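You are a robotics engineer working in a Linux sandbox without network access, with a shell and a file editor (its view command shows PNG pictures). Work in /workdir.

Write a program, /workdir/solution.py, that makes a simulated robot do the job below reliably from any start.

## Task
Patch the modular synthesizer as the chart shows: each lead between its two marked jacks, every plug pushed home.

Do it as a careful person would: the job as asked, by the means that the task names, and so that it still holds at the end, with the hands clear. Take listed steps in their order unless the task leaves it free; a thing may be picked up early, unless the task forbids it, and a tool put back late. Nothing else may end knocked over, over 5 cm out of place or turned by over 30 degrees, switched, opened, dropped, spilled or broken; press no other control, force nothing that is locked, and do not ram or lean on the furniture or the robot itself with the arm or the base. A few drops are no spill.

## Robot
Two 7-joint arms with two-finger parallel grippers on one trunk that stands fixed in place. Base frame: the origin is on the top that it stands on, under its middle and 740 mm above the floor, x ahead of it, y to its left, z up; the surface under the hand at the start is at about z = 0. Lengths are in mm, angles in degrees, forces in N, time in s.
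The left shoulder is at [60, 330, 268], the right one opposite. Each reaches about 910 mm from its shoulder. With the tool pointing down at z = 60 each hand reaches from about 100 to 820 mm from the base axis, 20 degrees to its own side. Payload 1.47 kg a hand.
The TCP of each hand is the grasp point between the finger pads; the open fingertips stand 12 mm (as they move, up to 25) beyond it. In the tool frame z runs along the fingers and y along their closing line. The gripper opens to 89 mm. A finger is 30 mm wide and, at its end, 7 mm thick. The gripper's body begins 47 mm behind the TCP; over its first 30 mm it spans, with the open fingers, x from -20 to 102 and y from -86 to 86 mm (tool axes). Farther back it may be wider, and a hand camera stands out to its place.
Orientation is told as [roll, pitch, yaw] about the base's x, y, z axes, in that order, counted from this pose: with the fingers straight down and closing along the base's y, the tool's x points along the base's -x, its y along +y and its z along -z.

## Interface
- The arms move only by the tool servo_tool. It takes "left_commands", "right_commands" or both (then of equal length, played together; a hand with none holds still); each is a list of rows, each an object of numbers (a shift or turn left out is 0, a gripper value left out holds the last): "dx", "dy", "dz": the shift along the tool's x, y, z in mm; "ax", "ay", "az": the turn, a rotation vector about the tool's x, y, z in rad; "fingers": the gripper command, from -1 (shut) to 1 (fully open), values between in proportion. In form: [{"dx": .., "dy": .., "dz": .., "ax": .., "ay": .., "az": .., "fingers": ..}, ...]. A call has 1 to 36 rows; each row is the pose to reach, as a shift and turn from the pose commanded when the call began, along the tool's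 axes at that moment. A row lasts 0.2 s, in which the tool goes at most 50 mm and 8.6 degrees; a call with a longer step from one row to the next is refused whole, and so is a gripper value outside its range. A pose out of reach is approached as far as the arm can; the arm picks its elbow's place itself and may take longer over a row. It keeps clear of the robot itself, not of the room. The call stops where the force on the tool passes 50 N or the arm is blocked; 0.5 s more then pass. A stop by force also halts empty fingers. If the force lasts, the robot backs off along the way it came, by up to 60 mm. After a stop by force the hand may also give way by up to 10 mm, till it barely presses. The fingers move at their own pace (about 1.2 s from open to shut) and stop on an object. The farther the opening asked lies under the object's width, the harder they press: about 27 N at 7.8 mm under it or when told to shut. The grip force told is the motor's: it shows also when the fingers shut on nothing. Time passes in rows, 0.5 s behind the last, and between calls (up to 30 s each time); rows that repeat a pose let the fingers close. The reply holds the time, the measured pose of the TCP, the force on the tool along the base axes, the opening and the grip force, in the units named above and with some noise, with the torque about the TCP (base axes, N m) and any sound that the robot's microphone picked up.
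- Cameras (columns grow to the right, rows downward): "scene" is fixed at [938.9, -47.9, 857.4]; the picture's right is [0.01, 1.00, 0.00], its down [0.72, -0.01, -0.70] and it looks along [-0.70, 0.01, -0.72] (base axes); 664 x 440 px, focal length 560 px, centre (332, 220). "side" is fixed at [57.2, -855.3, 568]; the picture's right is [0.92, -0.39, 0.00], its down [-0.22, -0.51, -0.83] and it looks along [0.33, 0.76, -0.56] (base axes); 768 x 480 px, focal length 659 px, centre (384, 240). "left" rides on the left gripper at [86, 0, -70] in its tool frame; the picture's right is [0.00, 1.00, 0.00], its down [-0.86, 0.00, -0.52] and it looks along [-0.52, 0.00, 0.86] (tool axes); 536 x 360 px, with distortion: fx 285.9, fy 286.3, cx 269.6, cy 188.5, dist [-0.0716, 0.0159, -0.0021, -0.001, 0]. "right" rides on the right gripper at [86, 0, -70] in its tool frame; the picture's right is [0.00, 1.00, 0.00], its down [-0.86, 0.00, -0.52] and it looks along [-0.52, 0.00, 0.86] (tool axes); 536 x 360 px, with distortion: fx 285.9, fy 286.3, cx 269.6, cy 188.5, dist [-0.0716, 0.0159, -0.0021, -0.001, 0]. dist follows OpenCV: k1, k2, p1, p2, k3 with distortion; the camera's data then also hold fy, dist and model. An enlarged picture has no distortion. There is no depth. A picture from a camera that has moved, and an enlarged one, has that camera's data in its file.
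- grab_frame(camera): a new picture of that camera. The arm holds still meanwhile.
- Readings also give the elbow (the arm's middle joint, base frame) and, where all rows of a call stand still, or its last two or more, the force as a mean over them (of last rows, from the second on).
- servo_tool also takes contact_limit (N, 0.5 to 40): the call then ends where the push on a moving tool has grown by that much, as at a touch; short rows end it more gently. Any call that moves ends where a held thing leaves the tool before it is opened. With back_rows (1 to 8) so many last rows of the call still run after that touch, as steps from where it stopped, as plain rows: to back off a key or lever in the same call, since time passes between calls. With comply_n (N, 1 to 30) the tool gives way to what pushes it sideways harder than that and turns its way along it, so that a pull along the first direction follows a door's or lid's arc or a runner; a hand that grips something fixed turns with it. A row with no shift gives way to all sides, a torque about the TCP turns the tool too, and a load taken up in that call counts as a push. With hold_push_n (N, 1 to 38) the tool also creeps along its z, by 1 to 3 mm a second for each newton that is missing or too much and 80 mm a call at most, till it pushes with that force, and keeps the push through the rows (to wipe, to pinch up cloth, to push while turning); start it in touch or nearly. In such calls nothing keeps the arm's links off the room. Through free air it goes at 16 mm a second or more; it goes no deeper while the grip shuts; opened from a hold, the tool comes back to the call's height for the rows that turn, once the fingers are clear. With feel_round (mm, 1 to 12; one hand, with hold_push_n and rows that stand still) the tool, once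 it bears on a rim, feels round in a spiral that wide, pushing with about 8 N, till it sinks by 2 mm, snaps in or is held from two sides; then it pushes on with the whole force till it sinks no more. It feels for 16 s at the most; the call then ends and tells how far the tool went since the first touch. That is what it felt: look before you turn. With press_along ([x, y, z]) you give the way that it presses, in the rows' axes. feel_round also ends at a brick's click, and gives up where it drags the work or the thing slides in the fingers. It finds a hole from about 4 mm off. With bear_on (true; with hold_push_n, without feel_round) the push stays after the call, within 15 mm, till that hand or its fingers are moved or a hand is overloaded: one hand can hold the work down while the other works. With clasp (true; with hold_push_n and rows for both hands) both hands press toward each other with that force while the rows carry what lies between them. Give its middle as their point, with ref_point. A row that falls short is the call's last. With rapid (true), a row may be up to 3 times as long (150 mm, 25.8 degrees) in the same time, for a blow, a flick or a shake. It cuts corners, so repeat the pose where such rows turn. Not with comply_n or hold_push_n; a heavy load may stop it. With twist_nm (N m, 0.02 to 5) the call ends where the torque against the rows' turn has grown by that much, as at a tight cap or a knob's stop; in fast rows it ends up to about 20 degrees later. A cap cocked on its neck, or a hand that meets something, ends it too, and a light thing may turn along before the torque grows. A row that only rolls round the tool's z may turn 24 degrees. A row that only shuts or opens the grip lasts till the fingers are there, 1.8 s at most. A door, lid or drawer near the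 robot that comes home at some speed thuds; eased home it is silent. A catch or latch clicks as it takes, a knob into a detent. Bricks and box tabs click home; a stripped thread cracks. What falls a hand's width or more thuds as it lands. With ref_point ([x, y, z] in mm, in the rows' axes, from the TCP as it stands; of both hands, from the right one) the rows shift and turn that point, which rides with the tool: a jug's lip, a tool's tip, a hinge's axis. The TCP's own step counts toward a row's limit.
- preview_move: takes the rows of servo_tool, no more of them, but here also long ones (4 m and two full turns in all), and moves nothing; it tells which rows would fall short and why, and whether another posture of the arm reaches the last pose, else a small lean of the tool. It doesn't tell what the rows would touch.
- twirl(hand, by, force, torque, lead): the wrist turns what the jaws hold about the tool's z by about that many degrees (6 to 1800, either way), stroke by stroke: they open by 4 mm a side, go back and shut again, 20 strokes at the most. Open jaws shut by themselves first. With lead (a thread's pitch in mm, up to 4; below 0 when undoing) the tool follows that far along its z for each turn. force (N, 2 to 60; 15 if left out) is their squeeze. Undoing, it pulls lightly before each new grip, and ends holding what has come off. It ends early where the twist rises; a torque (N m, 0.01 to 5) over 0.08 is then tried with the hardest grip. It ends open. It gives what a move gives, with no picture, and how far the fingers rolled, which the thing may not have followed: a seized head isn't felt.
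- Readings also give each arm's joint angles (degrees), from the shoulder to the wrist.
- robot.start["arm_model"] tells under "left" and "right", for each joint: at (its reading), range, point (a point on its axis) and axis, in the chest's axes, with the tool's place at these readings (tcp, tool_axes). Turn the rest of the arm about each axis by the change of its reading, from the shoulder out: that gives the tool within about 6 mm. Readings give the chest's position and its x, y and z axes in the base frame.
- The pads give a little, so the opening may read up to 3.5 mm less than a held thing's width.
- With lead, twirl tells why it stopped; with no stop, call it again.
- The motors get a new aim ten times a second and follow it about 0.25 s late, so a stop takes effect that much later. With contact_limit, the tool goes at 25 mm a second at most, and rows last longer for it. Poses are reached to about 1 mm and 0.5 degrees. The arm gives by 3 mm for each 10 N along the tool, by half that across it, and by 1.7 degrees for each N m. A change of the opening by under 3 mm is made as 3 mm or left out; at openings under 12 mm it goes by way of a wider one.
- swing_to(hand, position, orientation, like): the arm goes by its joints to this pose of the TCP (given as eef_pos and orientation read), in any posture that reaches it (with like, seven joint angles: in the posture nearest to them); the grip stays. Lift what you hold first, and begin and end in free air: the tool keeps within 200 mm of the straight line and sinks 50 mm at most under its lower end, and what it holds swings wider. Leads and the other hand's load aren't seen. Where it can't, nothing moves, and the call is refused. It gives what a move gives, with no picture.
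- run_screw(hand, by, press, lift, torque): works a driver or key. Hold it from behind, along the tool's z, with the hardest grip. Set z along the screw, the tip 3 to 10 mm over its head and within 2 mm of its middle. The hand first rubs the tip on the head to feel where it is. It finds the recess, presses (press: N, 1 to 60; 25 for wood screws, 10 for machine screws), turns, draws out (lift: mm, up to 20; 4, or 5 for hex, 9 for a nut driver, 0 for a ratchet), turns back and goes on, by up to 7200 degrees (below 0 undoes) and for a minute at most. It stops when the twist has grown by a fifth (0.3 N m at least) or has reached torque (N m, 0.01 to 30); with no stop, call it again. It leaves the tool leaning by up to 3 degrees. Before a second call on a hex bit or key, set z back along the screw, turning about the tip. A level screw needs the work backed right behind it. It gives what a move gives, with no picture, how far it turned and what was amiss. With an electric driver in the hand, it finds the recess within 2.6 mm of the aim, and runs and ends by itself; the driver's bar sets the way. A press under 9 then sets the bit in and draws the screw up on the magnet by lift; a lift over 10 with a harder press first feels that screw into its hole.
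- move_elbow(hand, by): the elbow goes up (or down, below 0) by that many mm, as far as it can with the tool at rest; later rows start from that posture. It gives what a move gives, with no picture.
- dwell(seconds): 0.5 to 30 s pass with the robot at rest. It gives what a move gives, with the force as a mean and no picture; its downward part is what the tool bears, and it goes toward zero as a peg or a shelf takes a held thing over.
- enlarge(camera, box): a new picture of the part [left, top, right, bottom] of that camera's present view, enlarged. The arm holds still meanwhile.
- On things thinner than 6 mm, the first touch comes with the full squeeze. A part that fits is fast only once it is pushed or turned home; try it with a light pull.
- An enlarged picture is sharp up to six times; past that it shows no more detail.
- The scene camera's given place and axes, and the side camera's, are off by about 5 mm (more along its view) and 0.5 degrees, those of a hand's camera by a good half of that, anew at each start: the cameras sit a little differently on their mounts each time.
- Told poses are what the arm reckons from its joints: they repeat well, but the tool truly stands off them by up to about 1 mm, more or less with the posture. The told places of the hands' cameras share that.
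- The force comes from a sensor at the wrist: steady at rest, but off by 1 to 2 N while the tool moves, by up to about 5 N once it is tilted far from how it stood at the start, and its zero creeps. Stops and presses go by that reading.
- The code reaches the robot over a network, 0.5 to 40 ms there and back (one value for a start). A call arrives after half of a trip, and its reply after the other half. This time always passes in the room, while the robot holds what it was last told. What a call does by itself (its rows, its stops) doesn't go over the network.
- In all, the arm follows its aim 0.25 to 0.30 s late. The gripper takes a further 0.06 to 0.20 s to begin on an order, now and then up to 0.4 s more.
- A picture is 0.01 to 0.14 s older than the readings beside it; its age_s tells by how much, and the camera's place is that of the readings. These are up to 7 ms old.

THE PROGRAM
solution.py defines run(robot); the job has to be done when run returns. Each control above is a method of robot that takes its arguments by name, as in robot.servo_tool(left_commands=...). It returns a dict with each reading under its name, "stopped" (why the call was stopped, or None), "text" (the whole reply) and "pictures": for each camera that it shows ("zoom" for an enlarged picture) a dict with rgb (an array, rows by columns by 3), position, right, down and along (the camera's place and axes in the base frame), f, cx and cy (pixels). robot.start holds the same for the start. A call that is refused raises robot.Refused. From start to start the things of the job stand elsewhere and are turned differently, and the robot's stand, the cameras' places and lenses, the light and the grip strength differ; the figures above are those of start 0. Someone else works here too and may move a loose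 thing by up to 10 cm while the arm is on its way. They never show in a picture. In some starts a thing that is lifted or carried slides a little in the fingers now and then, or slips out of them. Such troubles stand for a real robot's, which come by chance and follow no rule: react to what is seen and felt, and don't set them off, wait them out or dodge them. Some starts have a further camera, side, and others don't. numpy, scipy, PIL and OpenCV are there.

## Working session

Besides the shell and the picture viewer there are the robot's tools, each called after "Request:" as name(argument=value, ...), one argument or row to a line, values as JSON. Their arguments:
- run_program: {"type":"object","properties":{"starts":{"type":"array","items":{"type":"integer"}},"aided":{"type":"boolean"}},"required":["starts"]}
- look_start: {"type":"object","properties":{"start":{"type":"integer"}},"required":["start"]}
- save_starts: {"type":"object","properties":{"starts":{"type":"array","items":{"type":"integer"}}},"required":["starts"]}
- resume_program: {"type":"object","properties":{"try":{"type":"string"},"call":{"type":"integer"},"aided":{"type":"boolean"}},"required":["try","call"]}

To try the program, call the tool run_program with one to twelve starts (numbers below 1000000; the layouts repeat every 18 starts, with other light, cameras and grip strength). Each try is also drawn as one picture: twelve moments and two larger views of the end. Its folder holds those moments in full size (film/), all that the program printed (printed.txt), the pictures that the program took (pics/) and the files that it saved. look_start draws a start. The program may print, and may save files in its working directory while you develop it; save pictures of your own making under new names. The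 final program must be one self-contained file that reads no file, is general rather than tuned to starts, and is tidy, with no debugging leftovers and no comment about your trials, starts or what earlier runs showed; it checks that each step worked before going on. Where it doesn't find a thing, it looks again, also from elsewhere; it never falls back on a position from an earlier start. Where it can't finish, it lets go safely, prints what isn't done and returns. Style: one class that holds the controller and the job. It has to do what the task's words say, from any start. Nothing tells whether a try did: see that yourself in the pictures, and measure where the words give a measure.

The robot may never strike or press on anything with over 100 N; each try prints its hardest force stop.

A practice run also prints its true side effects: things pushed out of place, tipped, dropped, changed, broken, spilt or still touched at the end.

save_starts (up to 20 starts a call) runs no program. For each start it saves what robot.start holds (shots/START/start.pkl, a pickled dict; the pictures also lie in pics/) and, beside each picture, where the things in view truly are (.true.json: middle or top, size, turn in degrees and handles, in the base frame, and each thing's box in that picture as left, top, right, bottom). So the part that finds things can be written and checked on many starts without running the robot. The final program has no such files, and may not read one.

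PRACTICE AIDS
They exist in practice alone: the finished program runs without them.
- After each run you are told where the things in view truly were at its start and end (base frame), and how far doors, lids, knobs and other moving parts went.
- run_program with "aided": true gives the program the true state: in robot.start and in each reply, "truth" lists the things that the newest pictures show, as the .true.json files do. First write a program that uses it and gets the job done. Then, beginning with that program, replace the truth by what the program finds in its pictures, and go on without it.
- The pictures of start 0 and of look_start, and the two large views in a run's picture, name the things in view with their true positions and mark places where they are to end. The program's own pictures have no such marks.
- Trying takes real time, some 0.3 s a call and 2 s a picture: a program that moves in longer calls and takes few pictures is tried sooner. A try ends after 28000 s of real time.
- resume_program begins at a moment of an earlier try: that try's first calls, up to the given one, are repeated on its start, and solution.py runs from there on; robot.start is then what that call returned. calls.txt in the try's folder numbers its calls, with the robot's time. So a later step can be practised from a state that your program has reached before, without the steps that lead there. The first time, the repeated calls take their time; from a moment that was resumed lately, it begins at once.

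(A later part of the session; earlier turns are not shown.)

Request:
run_program(
  starts=[5005,5006,5007,5008,5010,5011,5013,5015,5016,5018,5019,5021],
)

```text
start 5005: the program ran to its end; ended at 905 s after 636 calls; force stops 0; side effects: none; picture: runs/039_start5005/film.png
truly, at the start (base frame, mm): red patch lead middle [298.0, 259.0, 4.0]; red patch plug middle [161.0, 283.0, 8.0], turned -94.0 degrees; red patch plug middle [157.0, 235.0, 8.0], turned -94.0 degrees; blue patch lead middle [514.0, 434.0, 4.0]; blue patch plug middle [375.0, 409.0, 8.0], turned -70.0 degrees; blue patch plug middle [391.0, 364.0, 8.0], turned -70.0 degrees; yellow patch lead middle [304.0, -383.0, 4.0]; yellow patch plug middle [179.0, -317.0, 8.0], turned -108.0 degrees; yellow patch plug middle [164.0, -363.0, 8.0], turned -108.0 degrees; green patch lead middle [276.0, -226.0, 4.0]; green patch plug middle [137.0, -197.0, 8.0], turned -75.0 degrees; green patch plug middle [149.0, -243.0, 8.0], turned -75.0 degrees; modular volume knob middle [412.0, -138.0, 62.0], turned to 135.0 degrees (shut 0.0, open 270.0); modular decay knob middle [412.0, -54.0, 62.0], turned to 135.0 degrees (shut 0.0, open 270.0); modular pitch knob middle [412.0, 114.0, 62.0], turned to 135.0 degrees (shut 0.0, open 270.0); modular rate knob middle [412.0, 178.0, 62.0], turned to 135.0 degrees (shut 0.0, open 270.0)
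truly, at the end (base frame, mm): red patch lead middle [293.0, 142.0, 101.0]; red patch plug middle [293.0, 56.0, 60.0], turned -47.0 degrees; red patch plug middle [338.0, 114.0, 60.0], turned -68.0 degrees; blue patch lead middle [376.0, 99.0, 97.0]; blue patch plug middle [338.0, 30.0, 60.0], turned -51.0 degrees; blue patch plug middle [338.0, 178.0, 60.0], turned -8.0 degrees; yellow patch lead middle [337.0, -78.0, 172.0]; yellow patch plug middle [293.0, -112.0, 60.0], turned -148.0 degrees; yellow patch plug middle [293.0, 4.0, 60.0], turned -58.0 degrees; green patch lead middle [369.0, -103.0, 181.0]; green patch plug middle [338.0, -138.0, 60.0], turned -123.0 degrees; green patch plug middle [338.0, -54.0, 60.0], turned -66.0 degrees; modular rate knob middle [412.0, 178.0, 62.0], turned to 135.0 degrees (shut 0.0, open 270.0)
truly, parts that move: modular volume knob turns from 0 (shut) to 270 (open) degrees: 135 at the start, 135 to 135 on the way, 135 at the end; modular decay knob turns from 0 (shut) to 270 (open) degrees: 135 at the start, 135 to 135 on the way, 135 at the end; modular pitch knob turns from 0 (shut) to 270 (open) degrees: 135 at the start, 135 to 135 on the way, 135 at the end; modular rate knob turns from 0 (shut) to 270 (open) degrees: 135 at the start, 135 to 135 on the way, 135 at the end; modular tone knob turns from 0 (shut) to 270 (open) degrees: 135 at the start, 135 to 135 on the way, 135 at the end
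8 lay red 0@253

start 5006: the program ran to its end; ended at 1378 s after 920 calls; force stops 0; side effects: none; picture: runs/039_start5006/film.png
truly, at the start (base frame, mm): red patch lead middle [472.0, 256.0, 4.0]; red patch plug middle [332.0, 272.0, 8.0], turned -87.0 degrees; red patch plug middle [335.0, 224.0, 8.0], turned -87.0 degrees; blue patch lead middle [327.0, 300.0, 4.0]; blue patch plug middle [196.0, 317.0, 8.0], turned -101.0 degrees; blue patch plug middle [187.0, 270.0, 8.0], turned -101.0 degrees; yellow patch lead middle [307.0, -380.0, 4.0]; yellow patch plug middle [164.0, -385.0, 8.0], turned -73.0 degrees; yellow patch plug middle [179.0, -431.0, 8.0], turned -73.0 degrees; green patch lead middle [492.0, -332.0, 4.0]; green patch plug middle [357.0, -290.0, 8.0], turned -97.0 degrees; green patch plug middle [351.0, -338.0, 8.0], turned -97.0 degrees; modular volume knob middle [412.0, -188.0, 62.0], turned to 135.0 degrees (shut 0.0, open 270.0); modular decay knob middle [412.0, -104.0, 62.0], turned to 135.0 degrees (shut 0.0, open 270.0); modular pitch knob middle [412.0, 64.0, 62.0], turned to 135.0 degrees (shut 0.0, open 270.0); modular rate knob middle [412.0, 128.0, 62.0], turned to 135.0 degrees (shut 0.0, open 270.0)
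truly, at the end (base frame, mm): red patch lead middle [328.0, -6.0, 128.0]; red patch plug middle [338.0, 64.0, 60.0], turned -54.0 degrees; red patch plug middle [293.0, 6.0, 60.0], turned 145.0 degrees; blue patch lead middle [354.0, 22.0, 157.0]; blue patch plug middle [338.0, -20.0, 60.0], turned -115.0 degrees; blue patch plug middle [338.0, 128.0, 60.0], turned -59.0 degrees; yellow patch lead middle [261.0, -130.0, 169.0]; yellow patch plug middle [293.0, -46.0, 60.0], turned 145.0 degrees; yellow patch plug middle [293.0, -162.0, 60.0], turned -141.0 degrees; green patch lead middle [379.0, -140.0, 187.0]; green patch plug middle [338.0, -104.0, 60.0], turned -42.0 degrees; green patch plug middle [338.0, -188.0, 60.0], turned -135.0 degrees; modular volume knob middle [412.0, -188.0, 62.0], turned to 135.0 degrees (shut 0.0, open 270.0)
truly, parts that move: modular volume knob turns from 0 (shut) to 270 (open) degrees: 135 at the start, 135 to 135 on the way, 135 at the end; modular decay knob turns from 0 (shut) to 270 (open) degrees: 135 at the start, 135 to 135 on the way, 135 at the end; modular pitch knob turns from 0 (shut) to 270 (open) degrees: 135 at the start, 135 to 135 on the way, 135 at the end; modular rate knob turns from 0 (shut) to 270 (open) degrees: 135 at the start, 135 to 135 on the way, 135 at the end; modular tone knob turns from 0 (shut) to 270 (open) degrees: 135 at the start, 135 to 135 on the way, 135 at the end
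8 wriggle@310; wriggle@321; lay green -43@508; e3; wriggle@601; approach failed y(89 -408 8) az232 el0 s0.97@635; lay yellow 107.0@665; unseated {'FILTER IN'}@795; blocked FILTER IN 32@845; e2

start 5007: the program ran to its end; ended at 1138 s after 770 calls; force stops 0; side effects: none; picture: runs/039_start5007/film.png
truly, at the start (base frame, mm): red patch lead middle [468.0, 237.0, 4.0]; red patch plug middle [327.0, 218.0, 8.0], turned -73.0 degrees; red patch plug middle [342.0, 172.0, 8.0], turned -73.0 degrees; blue patch lead middle [382.0, 246.0, 10.0]; blue patch plug middle [264.0, 321.0, 8.0], turned -113.0 degrees; blue patch plug middle [245.0, 277.0, 8.0], turned -113.0 degrees; yellow patch lead middle [410.0, -491.0, 4.0]; yellow patch plug middle [278.0, -439.0, 8.0], turned -101.0 degrees; yellow patch plug middle [268.0, -486.0, 8.0], turned -101.0 degrees; green patch lead middle [335.0, -380.0, 4.0]; green patch plug middle [198.0, -347.0, 8.0], turned -93.0 degrees; green patch plug middle [195.0, -395.0, 8.0], turned -93.0 degrees; modular pitch knob middle [412.0, 14.0, 62.0], turned to 135.0 degrees (shut 0.0, open 270.0); modular volume knob middle [412.0, -238.0, 62.0], turned to 135.0 degrees (shut 0.0, open 270.0); modular rate knob middle [412.0, 78.0, 62.0], turned to 135.0 degrees (shut 0.0, open 270.0); modular tone knob middle [412.0, -70.0, 62.0], turned to 135.0 degrees (shut 0.0, open 270.0)
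truly, at the end (base frame, mm): red patch lead middle [294.0, -19.0, 194.0]; red patch plug middle [338.0, 14.0, 60.0], turned 62.0 degrees; red patch plug middle [293.0, -44.0, 60.0], turned 161.0 degrees; blue patch lead middle [280.0, 22.0, 124.0]; blue patch plug middle [338.0, 78.0, 60.0], turned -5.0 degrees; blue patch plug middle [338.0, -70.0, 60.0], turned 101.0 degrees; yellow patch lead middle [325.0, -201.0, 138.0]; yellow patch plug middle [293.0, -96.0, 60.0], turned 56.0 degrees; yellow patch plug middle [293.0, -212.0, 60.0], turned -154.0 degrees; green patch lead middle [389.0, -187.0, 102.0]; green patch plug middle [338.0, -154.0, 60.0], turned 140.0 degrees; green patch plug middle [338.0, -238.0, 60.0], turned 41.0 degrees; modular volume knob middle [412.0, -238.0, 62.0], turned to 135.0 degrees (shut 0.0, open 270.0)
truly, parts that move: modular pitch knob turns from 0 (shut) to 270 (open) degrees: 135 at the start, 135 to 135 on the way, 135 at the end; modular volume knob turns from 0 (shut) to 270 (open) degrees: 135 at the start, 135 to 135 on the way, 135 at the end; modular rate knob turns from 0 (shut) to 270 (open) degrees: 135 at the start, 135 to 135 on the way, 135 at the end; modular tone knob turns from 0 (shut) to 270 (open) degrees: 135 at the start, 135 to 135 on the way, 135 at the end; modular decay knob turns from 0 (shut) to 270 (open) degrees: 135 at the start, 135 to 135 on the way, 135 at the end
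8 take failed b(125 362 5) az132 el-3 s1.00 beh 0 w None@116; approach failed b(123 362 8) az134 el0 s0.98@137; take failed b(125 362 5) az133 el-4 s1.00 beh 0 w None@166; lay blue 43.0@192; e2; lay red -43@380

start 5008: the program ran to its end; ended at 964 s after 678 calls; force stops 0; side effects: none; picture: runs/039_start5008/film.png
truly, at the start (base frame, mm): red patch lead middle [211.0, 149.0, 65.0]; red patch plug middle [112.0, 203.0, 8.0], turned -102.0 degrees; red patch plug middle [103.0, 156.0, 8.0], turned -102.0 degrees; blue patch lead middle [383.0, 289.0, 4.0]; blue patch plug middle [285.0, 391.0, 8.0], turned -126.0 degrees; blue patch plug middle [256.0, 353.0, 8.0], turned -126.0 degrees; yellow patch lead middle [460.0, -285.0, 4.0]; yellow patch plug middle [329.0, -339.0, 8.0], turned -58.0 degrees; yellow patch plug middle [355.0, -379.0, 8.0], turned -58.0 degrees; green patch lead middle [220.0, -262.0, 19.0]; green patch plug middle [134.0, -192.0, 8.0], turned -76.0 degrees; green patch plug middle [146.0, -242.0, 8.0], turned -76.0 degrees; modular rate knob middle [362.0, 178.0, 62.0], turned to 135.0 degrees (shut 0.0, open 270.0); modular pitch knob middle [362.0, 114.0, 62.0], turned to 135.0 degrees (shut 0.0, open 270.0); modular volume knob middle [362.0, -138.0, 62.0], turned to 135.0 degrees (shut 0.0, open 270.0); modular tone knob middle [362.0, 30.0, 62.0], turned to 135.0 degrees (shut 0.0, open 270.0)
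truly, at the end (base frame, mm): red patch lead middle [309.0, 121.0, 110.0]; red patch plug middle [243.0, 56.0, 60.0], turned -53.0 degrees; red patch plug middle [288.0, 114.0, 60.0], turned 92.0 degrees; blue patch lead middle [242.0, 99.0, 100.0]; blue patch plug middle [288.0, 178.0, 60.0], turned 44.0 degrees; blue patch plug middle [288.0, 30.0, 60.0], turned 120.0 degrees; yellow patch lead middle [296.0, -77.0, 100.0]; yellow patch plug middle [243.0, 4.0, 60.0], turned 147.0 degrees; yellow patch plug middle [243.0, -112.0, 60.0], turned -149.0 degrees; green patch lead middle [282.0, -154.0, 108.0]; green patch plug middle [288.0, -138.0, 60.0], turned -121.0 degrees; green patch plug middle [288.0, -54.0, 60.0], turned -5.0 degrees; modular rate knob middle [362.0, 178.0, 62.0], turned to 135.0 degrees (shut 0.0, open 270.0); drum hoop middle [510.0, -625.0, 15.0], turned 90.0 degrees
truly, parts that move: modular rate knob turns from 0 (shut) to 270 (open) degrees: 135 at the start, 135 to 135 on the way, 135 at the end; modular pitch knob turns from 0 (shut) to 270 (open) degrees: 135 at the start, 135 to 135 on the way, 135 at the end; modular volume knob turns from 0 (shut) to 270 (open) degrees: 135 at the start, 135 to 135 on the way, 135 at the end; modular tone knob turns from 0 (shut) to 270 (open) degrees: 135 at the start, 135 to 135 on the way, 135 at the end; modular decay knob turns from 0 (shut) to 270 (open) degrees: 135 at the start, 135 to 135 on the way, 135 at the end
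8 lost w3@179; lay red 0@179; blocked OSC RAMP 32@247; e3

start 5010: the program ran to its end; ended at 1081 s after 762 calls; force stops 0; side effects: none; picture: runs/039_start5010/film.png
truly, at the start (base frame, mm): red patch lead middle [282.0, 280.0, 4.0]; red patch plug middle [142.0, 262.0, 8.0], turned -73.0 degrees; red patch plug middle [156.0, 216.0, 8.0], turned -73.0 degrees; blue patch lead middle [455.0, 428.0, 4.0]; blue patch plug middle [324.0, 375.0, 8.0], turned -58.0 degrees; blue patch plug middle [350.0, 334.0, 8.0], turned -58.0 degrees; yellow patch lead middle [445.0, -360.0, 4.0]; yellow patch plug middle [312.0, -408.0, 8.0], turned -60.0 degrees; yellow patch plug middle [336.0, -449.0, 8.0], turned -60.0 degrees; green patch lead middle [195.0, -133.0, 25.0]; green patch plug middle [121.0, -219.0, 8.0], turned -57.0 degrees; green patch plug middle [147.0, -259.0, 8.0], turned -57.0 degrees; modular rate knob middle [362.0, 128.0, 62.0], turned to 135.0 degrees (shut 0.0, open 270.0); modular volume knob middle [362.0, -188.0, 62.0], turned to 135.0 degrees (shut 0.0, open 270.0); modular pitch knob middle [362.0, 64.0, 62.0], turned to 135.0 degrees (shut 0.0, open 270.0); modular decay knob middle [362.0, -104.0, 62.0], turned to 135.0 degrees (shut 0.0, open 270.0)
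truly, at the end (base frame, mm): red patch lead middle [201.0, 62.0, 136.0]; red patch plug middle [288.0, 64.0, 60.0], turned -19.0 degrees; red patch plug middle [243.0, 6.0, 60.0], turned 90.0 degrees; blue patch lead middle [249.0, 26.0, 96.0]; blue patch plug middle [288.0, -20.0, 60.0], turned 71.0 degrees; blue patch plug middle [288.0, 128.0, 60.0], turned -10.0 degrees; yellow patch lead middle [236.0, -123.0, 93.0]; yellow patch plug middle [243.0, -46.0, 60.0], turned -124.0 degrees; yellow patch plug middle [243.0, -162.0, 60.0], turned -137.0 degrees; green patch lead middle [342.0, -157.0, 97.0]; green patch plug middle [288.0, -188.0, 60.0], turned -125.0 degrees; green patch plug middle [288.0, -104.0, 61.0], turned -36.0 degrees; modular volume knob middle [362.0, -188.0, 62.0], turned to 135.0 degrees (shut 0.0, open 270.0)
truly, parts that move: modular rate knob turns from 0 (shut) to 270 (open) degrees: 135 at the start, 135 to 135 on the way, 135 at the end; modular volume knob turns from 0 (shut) to 270 (open) degrees: 135 at the start, 135 to 135 on the way, 135 at the end; modular pitch knob turns from 0 (shut) to 270 (open) degrees: 135 at the start, 135 to 135 on the way, 135 at the end; modular decay knob turns from 0 (shut) to 270 (open) degrees: 135 at the start, 135 to 135 on the way, 135 at the end; modular tone knob turns from 0 (shut) to 270 (open) degrees: 135 at the start, 135 to 135 on the way, 135 at the end
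8 lay red -43@252; lay yellow 0@594; wriggle@700

start 5011: the program ran to its end; ended at 1443 s after 970 calls; force stops 0; side effects: none; picture: runs/039_start5011/film.png
truly, at the start (base frame, mm): red patch lead middle [353.0, 279.0, 4.0]; red patch plug middle [213.0, 257.0, 8.0], turned -71.0 degrees; red patch plug middle [229.0, 212.0, 8.0], turned -71.0 degrees; blue patch lead middle [413.0, 410.0, 4.0]; blue patch plug middle [283.0, 354.0, 8.0], turned -57.0 degrees; blue patch plug middle [310.0, 314.0, 8.0], turned -57.0 degrees; yellow patch lead middle [314.0, -332.0, 7.0]; yellow patch plug middle [173.0, -331.0, 8.0], turned -76.0 degrees; yellow patch plug middle [185.0, -378.0, 8.0], turned -76.0 degrees; green patch lead middle [446.0, -367.0, 4.0]; green patch plug middle [317.0, -308.0, 8.0], turned -105.0 degrees; green patch plug middle [305.0, -354.0, 8.0], turned -105.0 degrees; modular rate knob middle [412.0, 128.0, 62.0], turned to 135.0 degrees (shut 0.0, open 270.0); modular pitch knob middle [412.0, 64.0, 62.0], turned to 135.0 degrees (shut 0.0, open 270.0); modular volume knob middle [412.0, -188.0, 62.0], turned to 135.0 degrees (shut 0.0, open 270.0); modular decay knob middle [412.0, -104.0, 62.0], turned to 135.0 degrees (shut 0.0, open 270.0)
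truly, at the end (base frame, mm): red patch lead middle [308.0, 9.0, 103.0]; red patch plug middle [338.0, 64.0, 60.0], turned 112.0 degrees; red patch plug middle [293.0, 6.0, 60.0], turned 57.0 degrees; blue patch lead middle [299.0, 61.0, 114.0]; blue patch plug middle [338.0, -20.0, 60.0], turned 60.0 degrees; blue patch plug middle [338.0, 128.0, 60.0], turned -10.0 degrees; yellow patch lead middle [281.0, -133.0, 94.0]; yellow patch plug middle [293.0, -46.0, 60.0], turned 80.0 degrees; yellow patch plug middle [293.0, -162.0, 60.0], turned 135.0 degrees; green patch lead middle [380.0, -146.0, 185.0]; green patch plug middle [338.0, -104.0, 60.0], turned -31.0 degrees; green patch plug middle [338.0, -188.0, 60.0], turned 164.0 degrees; modular volume knob middle [412.0, -188.0, 62.0], turned to 135.0 degrees (shut 0.0, open 270.0)
truly, parts that move: modular rate knob turns from 0 (shut) to 270 (open) degrees: 135 at the start, 135 to 135 on the way, 135 at the end; modular pitch knob turns from 0 (shut) to 270 (open) degrees: 135 at the start, 135 to 135 on the way, 135 at the end; modular volume knob turns from 0 (shut) to 270 (open) degrees: 135 at the start, 135 to 135 on the way, 135 at the end; modular decay knob turns from 0 (shut) to 270 (open) degrees: 135 at the start, 135 to 135 on the way, 135 at the end; modular tone knob turns from 0 (shut) to 270 (open) degrees: 135 at the start, 135 to 135 on the way, 135 at the end
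8 lay red -43@257; take failed g(256 -270 8) az182 el0 s0.77 beh 139.0 w 16.8@618; take failed g(261 -272 1) az184 el-16 s0.89 beh 139.0 w 0.0@820; lay green -43@858

start 5013: the program ran to its end; ended at 1346 s after 880 calls; force stops 0; side effects: none; picture: runs/039_start5013/film.png
truly, at the start (base frame, mm): red patch lead middle [253.0, 160.0, 77.0]; red patch plug middle [177.0, 201.0, 8.0], turned -96.0 degrees; red patch plug middle [172.0, 153.0, 8.0], turned -96.0 degrees; blue patch lead middle [454.0, 342.0, 4.0]; blue patch plug middle [337.0, 421.0, 8.0], turned -114.0 degrees; blue patch plug middle [317.0, 377.0, 8.0], turned -114.0 degrees; yellow patch lead middle [308.0, -326.0, 3.0]; yellow patch plug middle [167.0, -347.0, 8.0], turned -52.0 degrees; yellow patch plug middle [197.0, -385.0, 8.0], turned -52.0 degrees; green patch lead middle [425.0, -255.0, 4.0]; green patch plug middle [284.0, -257.0, 8.0], turned -79.0 degrees; green patch plug middle [293.0, -304.0, 8.0], turned -79.0 degrees; modular volume knob middle [412.0, -138.0, 62.0], turned to 135.0 degrees (shut 0.0, open 270.0); modular decay knob middle [412.0, -54.0, 62.0], turned to 135.0 degrees (shut 0.0, open 270.0); modular rate knob middle [412.0, 178.0, 62.0], turned to 135.0 degrees (shut 0.0, open 270.0); modular pitch knob middle [412.0, 114.0, 62.0], turned to 135.0 degrees (shut 0.0, open 270.0)
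truly, at the end (base frame, mm): red patch lead middle [373.0, 100.0, 119.0]; red patch plug middle [293.0, 56.0, 60.0], turned -8.0 degrees; red patch plug middle [338.0, 114.0, 60.0], turned 159.0 degrees; blue patch lead middle [283.0, 106.0, 106.0]; blue patch plug middle [338.0, 178.0, 60.0], turned 7.0 degrees; blue patch plug middle [338.0, 30.0, 60.0], turned 176.0 degrees; yellow patch lead middle [253.0, -42.0, 141.0]; yellow patch plug middle [293.0, 4.0, 60.0], turned -159.0 degrees; yellow patch plug middle [293.0, -112.0, 60.0], turned 26.0 degrees; green patch lead middle [288.0, -86.0, 108.0]; green patch plug middle [338.0, -54.0, 60.0], turned 60.0 degrees; green patch plug middle [338.0, -138.0, 60.0], turned -149.0 degrees; modular rate knob middle [412.0, 178.0, 62.0], turned to 135.0 degrees (shut 0.0, open 270.0)
truly, parts that move: modular volume knob turns from 0 (shut) to 270 (open) degrees: 135 at the start, 135 to 135 on the way, 135 at the end; modular decay knob turns from 0 (shut) to 270 (open) degrees: 135 at the start, 135 to 135 on the way, 135 at the end; modular rate knob turns from 0 (shut) to 270 (open) degrees: 135 at the start, 135 to 135 on the way, 135 at the end; modular pitch knob turns from 0 (shut) to 270 (open) degrees: 135 at the start, 135 to 135 on the way, 135 at the end; modular tone knob turns from 0 (shut) to 270 (open) degrees: 135 at the start, 135 to 135 on the way, 135 at the end
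8 take failed r(137 158 8) az174 el0 s1.00 beh 0 w None@176; take failed r(139 193 8) az184 el0 s1.00 beh 0 w None@209; carry failed@477; lay green 0@477; lost w4@548; carry failed@549; lay green 0@549; wriggle@560; approach failed g(355 -24 76) az180 el13 s0.76@585; lay green -43@618

start 5015: the program ran to its end; ended at 878 s after 639 calls; force stops 0; side effects: none; picture: runs/039_start5015/film.png
truly, at the start (base frame, mm): red patch lead middle [245.0, 133.0, 28.0]; red patch plug middle [187.0, 249.0, 8.0], turned -117.0 degrees; red patch plug middle [171.0, 205.0, 8.0], turned -110.0 degrees; blue patch lead middle [356.0, 342.0, 4.0]; blue patch plug middle [231.0, 407.0, 8.0], turned -108.0 degrees; blue patch plug middle [216.0, 362.0, 8.0], turned -108.0 degrees; yellow patch lead middle [397.0, -329.0, 4.0]; yellow patch plug middle [256.0, -332.0, 8.0], turned -79.0 degrees; yellow patch plug middle [265.0, -379.0, 8.0], turned -79.0 degrees; green patch lead middle [240.0, -152.0, 4.0]; green patch plug middle [154.0, -98.0, 8.0], turned -57.0 degrees; green patch plug middle [180.0, -138.0, 8.0], turned -57.0 degrees; modular volume knob middle [412.0, -88.0, 62.0], turned to 135.0 degrees (shut 0.0, open 270.0); modular decay knob middle [412.0, -4.0, 62.0], turned to 135.0 degrees (shut 0.0, open 270.0); patch chart middle [608.0, 28.0, 133.0], turned -82.0 degrees; modular pitch knob middle [412.0, 164.0, 62.0], turned to 135.0 degrees (shut 0.0, open 270.0)
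truly, at the end (base frame, mm): red patch lead middle [323.0, 108.0, 99.0]; red patch plug middle [293.0, 106.0, 60.0], turned -133.0 degrees; red patch plug middle [338.0, 164.0, 60.0], turned -37.0 degrees; blue patch lead middle [369.0, 157.0, 105.0]; blue patch plug middle [338.0, 228.0, 60.0], turned 130.0 degrees; blue patch plug middle [338.0, 80.0, 60.0], turned 35.0 degrees; yellow patch lead middle [273.0, -23.0, 83.0]; yellow patch plug middle [293.0, 54.0, 60.0], turned -123.0 degrees; yellow patch plug middle [293.0, -62.0, 60.0], turned -94.0 degrees; green patch lead middle [277.0, -45.0, 99.0]; green patch plug middle [338.0, -88.0, 60.0], turned -125.0 degrees; green patch plug middle [338.0, -4.0, 60.0], turned -145.0 degrees; modular rate knob middle [412.0, 228.0, 62.0], turned to 135.0 degrees (shut 0.0, open 270.0); drum hoop middle [560.0, -575.0, 15.0], turned 90.0 degrees; modular pitch knob middle [412.0, 164.0, 62.0], turned to 135.0 degrees (shut 0.0, open 270.0)
truly, parts that move: modular volume knob turns from 0 (shut) to 270 (open) degrees: 135 at the start, 135 to 135 on the way, 135 at the end; modular decay knob turns from 0 (shut) to 270 (open) degrees: 135 at the start, 135 to 135 on the way, 135 at the end; modular pitch knob turns from 0 (shut) to 270 (open) degrees: 135 at the start, 135 to 135 on the way, 135 at the end; modular tone knob turns from 0 (shut) to 270 (open) degrees: 135 at the start, 135 to 135 on the way, 135 at the end; modular rate knob turns from 0 (shut) to 270 (open) degrees: 135 at the start, 135 to 135 on the way, 135 at the end
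8 e2; blocked FILTER IN 32@272; e2

start 5016: the program ran to its end; ended at 1024 s after 699 calls; force stops 0; side effects: none; picture: runs/039_start5016/film.png
truly, at the start (base frame, mm): red patch lead middle [360.0, 239.0, 4.0]; red patch plug middle [220.0, 221.0, 8.0], turned -73.0 degrees; red patch plug middle [234.0, 175.0, 8.0], turned -73.0 degrees; blue patch lead middle [486.0, 275.0, 5.0]; blue patch plug middle [367.0, 351.0, 8.0], turned -113.0 degrees; blue patch plug middle [349.0, 306.0, 8.0], turned -113.0 degrees; yellow patch lead middle [391.0, -530.0, 4.0]; yellow patch plug middle [257.0, -485.0, 8.0], turned -99.0 degrees; yellow patch plug middle [250.0, -532.0, 8.0], turned -99.0 degrees; green patch lead middle [426.0, -398.0, 4.0]; green patch plug middle [288.0, -363.0, 8.0], turned -94.0 degrees; green patch plug middle [285.0, -411.0, 8.0], turned -94.0 degrees; modular volume knob middle [412.0, -238.0, 62.0], turned to 135.0 degrees (shut 0.0, open 270.0); modular decay knob middle [412.0, -154.0, 62.0], turned to 135.0 degrees (shut 0.0, open 270.0); modular tone knob middle [412.0, -70.0, 62.0], turned to 135.0 degrees (shut 0.0, open 270.0); modular rate knob middle [412.0, 78.0, 62.0], turned to 135.0 degrees (shut 0.0, open 270.0)
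truly, at the end (base frame, mm): red patch lead middle [299.0, 12.0, 186.0]; red patch plug middle [338.0, 14.0, 60.0], turned 53.0 degrees; red patch plug middle [293.0, -44.0, 60.0], turned 71.0 degrees; blue patch lead middle [287.0, 10.0, 97.0]; blue patch plug middle [338.0, -70.0, 60.0], turned -23.0 degrees; blue patch plug middle [338.0, 78.0, 60.0], turned -4.0 degrees; yellow patch lead middle [304.0, -148.0, 196.0]; yellow patch plug middle [293.0, -212.0, 60.0], turned -10.0 degrees; yellow patch plug middle [293.0, -96.0, 60.0], turned 161.0 degrees; green patch lead middle [279.0, -155.0, 114.0]; green patch plug middle [338.0, -154.0, 60.0], turned -118.0 degrees; green patch plug middle [338.0, -238.0, 60.0], turned 161.0 degrees; modular volume knob middle [412.0, -238.0, 62.0], turned to 135.0 degrees (shut 0.0, open 270.0)
truly, parts that move: modular volume knob turns from 0 (shut) to 270 (open) degrees: 135 at the start, 135 to 135 on the way, 135 at the end; modular decay knob turns from 0 (shut) to 270 (open) degrees: 135 at the start, 135 to 135 on the way, 135 at the end; modular tone knob turns from 0 (shut) to 270 (open) degrees: 135 at the start, 135 to 135 on the way, 135 at the end; modular rate knob turns from 0 (shut) to 270 (open) degrees: 135 at the start, 135 to 135 on the way, 135 at the end; modular pitch knob turns from 0 (shut) to 270 (open) degrees: 135 at the start, 135 to 135 on the way, 135 at the end
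8 e3; lay red -43@257; lay green 0@447

start 5018: the program ran to its end; ended at 1321 s after 895 calls; force stops 0; side effects: none; picture: runs/039_start5018/film.png
truly, at the start (base frame, mm): red patch lead middle [224.0, 217.0, 4.0]; red patch plug middle [82.0, 213.0, 8.0], turned -79.0 degrees; red patch plug middle [92.0, 166.0, 8.0], turned -79.0 degrees; blue patch lead middle [354.0, 289.0, 4.0]; blue patch plug middle [213.0, 282.0, 8.0], turned -77.0 degrees; blue patch plug middle [224.0, 235.0, 8.0], turned -76.0 degrees; yellow patch lead middle [287.0, -433.0, 4.0]; yellow patch plug middle [148.0, -422.0, 8.0], turned -85.0 degrees; yellow patch plug middle [148.0, -461.0, 8.0], turned -88.0 degrees; green patch lead middle [354.0, -337.0, 4.0]; green patch plug middle [211.0, -303.0, 8.0], turned -97.0 degrees; green patch plug middle [221.0, -342.0, 8.0], turned -101.0 degrees; modular volume knob middle [362.0, -188.0, 62.0], turned to 135.0 degrees (shut 0.0, open 270.0); modular rate knob middle [362.0, 128.0, 62.0], turned to 135.0 degrees (shut 0.0, open 270.0); modular pitch knob middle [362.0, 64.0, 62.0], turned to 135.0 degrees (shut 0.0, open 270.0); modular decay knob middle [362.0, -104.0, 62.0], turned to 135.0 degrees (shut 0.0, open 270.0)
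truly, at the end (base frame, mm): red patch lead middle [274.0, 89.0, 161.0]; red patch plug middle [288.0, 64.0, 60.0], turned 63.0 degrees; red patch plug middle [243.0, 6.0, 60.0], turned 17.0 degrees; blue patch lead middle [247.0, 55.0, 101.0]; blue patch plug middle [288.0, 128.0, 60.0], turned -58.0 degrees; blue patch plug middle [288.0, -20.0, 60.0], turned 47.0 degrees; yellow patch lead middle [206.0, -114.0, 183.0]; yellow patch plug middle [243.0, -46.0, 60.0], turned -125.0 degrees; yellow patch plug middle [243.0, -162.0, 60.0], turned -152.0 degrees; green patch lead middle [322.0, -145.0, 191.0]; green patch plug middle [288.0, -104.0, 60.0], turned -42.0 degrees; green patch plug middle [288.0, -188.0, 60.0], turned -159.0 degrees; modular volume knob middle [362.0, -188.0, 62.0], turned to 135.0 degrees (shut 0.0, open 270.0)
truly, parts that move: modular volume knob turns from 0 (shut) to 270 (open) degrees: 135 at the start, 135 to 135 on the way, 135 at the end; modular rate knob turns from 0 (shut) to 270 (open) degrees: 135 at the start, 135 to 135 on the way, 135 at the end; modular pitch knob turns from 0 (shut) to 270 (open) degrees: 135 at the start, 135 to 135 on the way, 135 at the end; modular decay knob turns from 0 (shut) to 270 (open) degrees: 135 at the start, 135 to 135 on the way, 135 at the end; modular tone knob turns from 0 (shut) to 270 (open) degrees: 135 at the start, 135 to 135 on the way, 135 at the end
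8 lay blue -43@121; lay green -43@459; STOP servo_tool stopped in row 4 (right hand): the held thing left the tool; the commanded pose is now the measured one@472; approach failed y(90 -458 8) az252 el0 s0.97@630; take failed y(89 -458 8) az250 el-0 s1.00 beh -41 w 0.0@656; lay yellow -33@681

start 5019: the program ran to its end; ended at 1472 s after 939 calls; force stops 0; side effects: none; picture: runs/039_start5019/film.png
truly, at the start (base frame, mm): red patch lead middle [349.0, 266.0, 5.0]; red patch plug middle [212.0, 297.0, 8.0], turned -95.0 degrees; red patch plug middle [207.0, 250.0, 8.0], turned -95.0 degrees; blue patch lead middle [406.0, 319.0, 4.0]; blue patch plug middle [284.0, 391.0, 8.0], turned -111.0 degrees; blue patch plug middle [267.0, 347.0, 8.0], turned -111.0 degrees; yellow patch lead middle [273.0, -461.0, 4.0]; yellow patch plug middle [174.0, -360.0, 8.0], turned -126.0 degrees; yellow patch plug middle [146.0, -399.0, 8.0], turned -126.0 degrees; green patch lead middle [328.0, -233.0, 4.0]; green patch plug middle [184.0, -222.0, 8.0], turned -74.0 degrees; green patch plug middle [197.0, -268.0, 8.0], turned -74.0 degrees; modular volume knob middle [412.0, -138.0, 62.0], turned to 135.0 degrees (shut 0.0, open 270.0); modular decay knob middle [412.0, -54.0, 62.0], turned to 135.0 degrees (shut 0.0, open 270.0); modular rate knob middle [412.0, 178.0, 62.0], turned to 135.0 degrees (shut 0.0, open 270.0); modular pitch knob middle [412.0, 114.0, 62.0], turned to 135.0 degrees (shut 0.0, open 270.0)
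truly, at the end (base frame, mm): red patch lead middle [258.0, 106.0, 128.0]; red patch plug middle [338.0, 114.0, 60.0], turned -54.0 degrees; red patch plug middle [293.0, 56.0, 60.0], turned 65.0 degrees; blue patch lead middle [299.0, 122.0, 152.0]; blue patch plug middle [338.0, 178.0, 60.0], turned -64.0 degrees; blue patch plug middle [338.0, 30.0, 60.0], turned 129.0 degrees; yellow patch lead middle [300.0, -82.0, 97.0]; yellow patch plug middle [293.0, 4.0, 60.0], turned 86.0 degrees; yellow patch plug middle [293.0, -112.0, 60.0], turned -138.0 degrees; green patch lead middle [375.0, -98.0, 179.0]; green patch plug middle [338.0, -138.0, 60.0], turned -121.0 degrees; green patch plug middle [338.0, -54.0, 60.0], turned -69.0 degrees; modular rate knob middle [412.0, 178.0, 62.0], turned to 135.0 degrees (shut 0.0, open 270.0)
truly, parts that move: modular volume knob turns from 0 (shut) to 270 (open) degrees: 135 at the start, 135 to 135 on the way, 135 at the end; modular decay knob turns from 0 (shut) to 270 (open) degrees: 135 at the start, 135 to 135 on the way, 135 at the end; modular rate knob turns from 0 (shut) to 270 (open) degrees: 135 at the start, 135 to 135 on the way, 135 at the end; modular pitch knob turns from 0 (shut) to 270 (open) degrees: 135 at the start, 135 to 135 on the way, 135 at the end; modular tone knob turns from 0 (shut) to 270 (open) degrees: 135 at the start, 135 to 135 on the way, 135 at the end
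8 take failed b(111 397 8) az150 el-0 s1.00 beh 0 w None@187; take failed b(110 397 7) az150 el-0 s1.00 beh 0 w None@222; take failed b(110 397 8) az150 el-0 s1.00 beh 0 w None@258; lay blue 43.0@293; take failed r(227 245 3) az173 el-11 s1.00 beh -43 w 0.0@424; lay red -43@803

start 5021: the program ran to its end; ended at 974 s after 699 calls; force stops 0; side effects: none; picture: runs/039_start5021/film.png
truly, at the start (base frame, mm): red patch lead middle [370.0, 266.0, 4.0]; red patch plug middle [238.0, 311.0, 8.0], turned -102.0 degrees; red patch plug middle [228.0, 264.0, 8.0], turned -102.0 degrees; blue patch lead middle [481.0, 388.0, 4.0]; blue patch plug middle [340.0, 388.0, 8.0], turned -80.0 degrees; blue patch plug middle [348.0, 341.0, 8.0], turned -80.0 degrees; yellow patch lead middle [368.0, -320.0, 4.0]; yellow patch plug middle [232.0, -359.0, 8.0], turned -64.0 degrees; yellow patch plug middle [254.0, -403.0, 8.0], turned -64.0 degrees; green patch lead middle [254.0, -227.0, 4.0]; green patch plug middle [181.0, -135.0, 8.0], turned -82.0 degrees; green patch plug middle [187.0, -182.0, 8.0], turned -82.0 degrees; modular volume knob middle [412.0, -138.0, 62.0], turned to 135.0 degrees (shut 0.0, open 270.0); modular decay knob middle [412.0, -54.0, 62.0], turned to 135.0 degrees (shut 0.0, open 270.0); modular pitch knob middle [412.0, 114.0, 62.0], turned to 135.0 degrees (shut 0.0, open 270.0); modular rate knob middle [412.0, 178.0, 62.0], turned to 135.0 degrees (shut 0.0, open 270.0)
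truly, at the end (base frame, mm): red patch lead middle [273.0, 109.0, 81.0]; red patch plug middle [338.0, 114.0, 60.0], turned 42.0 degrees; red patch plug middle [293.0, 56.0, 60.0], turned 167.0 degrees; blue patch lead middle [387.0, 87.0, 99.0]; blue patch plug middle [338.0, 30.0, 60.0], turned 59.0 degrees; blue patch plug middle [338.0, 178.0, 60.0], turned -12.0 degrees; yellow patch lead middle [316.0, -74.0, 93.0]; yellow patch plug middle [293.0, 4.0, 60.0], turned 59.0 degrees; yellow patch plug middle [293.0, -112.0, 60.0], turned 67.0 degrees; green patch lead middle [281.0, -112.0, 79.0]; green patch plug middle [338.0, -138.0, 60.0], turned -122.0 degrees; green patch plug middle [338.0, -54.0, 60.0], turned -117.0 degrees; modular rate knob middle [412.0, 178.0, 62.0], turned to 135.0 degrees (shut 0.0, open 270.0)
truly, parts that move: modular volume knob turns from 0 (shut) to 270 (open) degrees: 135 at the start, 135 to 135 on the way, 135 at the end; modular decay knob turns from 0 (shut) to 270 (open) degrees: 135 at the start, 135 to 135 on the way, 135 at the end; modular pitch knob turns from 0 (shut) to 270 (open) degrees: 135 at the start, 135 to 135 on the way, 135 at the end; modular rate knob turns from 0 (shut) to 270 (open) degrees: 135 at the start, 135 to 135 on the way, 135 at the end; modular tone knob turns from 0 (shut) to 270 (open) degrees: 135 at the start, 135 to 135 on the way, 135 at the end
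8 blocked OSC RAMP 32@209; e3; blocked OSC RAMP 32@249; wriggle@580
```

```bash
cd /workdir; cp final_039.py solution.py; wc -l solution.py; ls; grep -n -E "ENV OUT|wriggle|WRIG|SEAT|BOTTOM|CHECK" runs/039_start5010/trace.txt | head -80
```

```text
1682 solution.py
a1.py
a10.py
a11.py
a2.py
a3.py
a4.py
a5.py
a6.py
a7.py
a8.py
a9.py
b.sh
base.py
body1.py
body2.py
body3.py
body4.py
body5.py
c1.py
dev_tail.py
e1.py
e10.py
e11.py
e12.py
e13.py
e14.py
e2.py
e3.py
e4.py
e5.py
e6.py
e7.py
e8.py
e9.py
ed.py
exp.py
exp_full.py
exp_job.py
f1.py
f2.py
f3.py
f4.py
f5.py
final.sh
final_028.py
final_039.py
g1.py
g2.py
h1.py
h10.py
h2.py
h3.py
h4.py
h5.py
h6.py
h7.py
h8.py
h9.py
hk.py
k1.py
kin.py
m1.py
mkres.py
mont.py
off.py
p1.py
p2.py
p3.py
p4.py
peaks.py
pics
q1.py
q2.py
q3.py
q4.py
q5.py
r1.py
r2.py
r3.py
r4.py
r5.py
r6.py
runs
s1.py
s2.py
s3.py
shots
sides.py
solution.py
src
src_v1
src_v2
src_v3
src_v4
src_v5
src_v6
src_v7
src_v8
start0
strips.pkl
strips2.pkl
t1.py
t2.py
v
13:[c81 96s p23] BOTTOM 31.3/18 31.3/25 31.6/26
14:[c86 102s p24] SEAT True ['LFO SINE 0.1']
25:[c144 188s p34] BOTTOM 30.1/17 30.2/20 30.1/25 30.1/28
26:[c150 204s p35] SEAT True ['FILTER CUTOFF -0.1']
38:[c209 282s p46] BOTTOM 31.8/18 31.9/23 31.9/25 31.9/30
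39:[c214 288s p47] SEAT True ['OSC RAMP 0.1']
62:[c331 468s p67] BOTTOM 30.4/16 30.4/19 30.4/24 30.5/26
65:[c343 482s p69] SEAT True ['FILTER IN nan', 'FILTER IN nan']
78:[c416 576s p85] BOTTOM 29.2/15 29.2/18 29.3/25 29.3/28
79:[c423 584s p87] SEAT True ['AMP LEVEL nan', 'AMP LEVEL nan']
81:[c446 611s p93] PLAN g(99 -262 8) az219 el0 s0.98 -> ENV OUT slant 54 behind 0 side [-0.1  0.1  1. ] J(82 -22 -31 161 -7 75 -157) cost -14.4 nos 0 7s
88:[c475 662s p97] ENTER ENV OUT True tries 1 side 168 (-0 0 0 -0) cost 1.5
90:[c489 673s p97] BOTTOM 28.8/12 29.9/14 29.8/18 30.0/23 30.6/23 31.8/24 33.5/24 35.2/24 35.2/24
91:[c495 688s p98] SEAT True ['ENV OUT -0.1']
102:[c547 760s p109] BOTTOM 29.2/14 29.2/21 29.3/25 29.3/27
103:[c552 766s p110] SEAT True ['AMP IN 0.1']
129:[c686 965s p135] BOTTOM 29.0/30 29.9/32 30.0/37 30.0/40
136:[c697 977s p137] SEAT True ['FILTER OUT nan', 'FILTER OUT 0.1']
139:[c700 980s p137] !! wriggle
140:[c704 986s p137]   touch wriggle wriggle (261 -94 108) (-2 -4 0)
141:[c705 987s p137]   touch shift wriggle (262 -96 112) (-3 -2 -2)
142:[c706 988s p137]   touch shift wriggle (262 -95 111) (-3 -3 1)
143:[c707 989s p137]   touch shift wriggle (262 -94 113) (-4 -3 1)
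144:[c708 990s p137]   touch shift wriggle (262 -95 111) (-3 -3 -2)
146:[c736 1039s p142] CHECK left ['OSC RAMP 0.1', 'FILTER IN nan', 'LFO SINE 0.1', 'FILTER CUTOFF 0.1', 'FILTER IN 0.1']
147:[c756 1067s p149] CHECK right ['FILTER OUT -0.1', 'AMP IN nan', 'ENV OUT nan', 'AMP LEVEL -0.5', 'ENV OUT 0.5', 'AMP IN -0.7']
```

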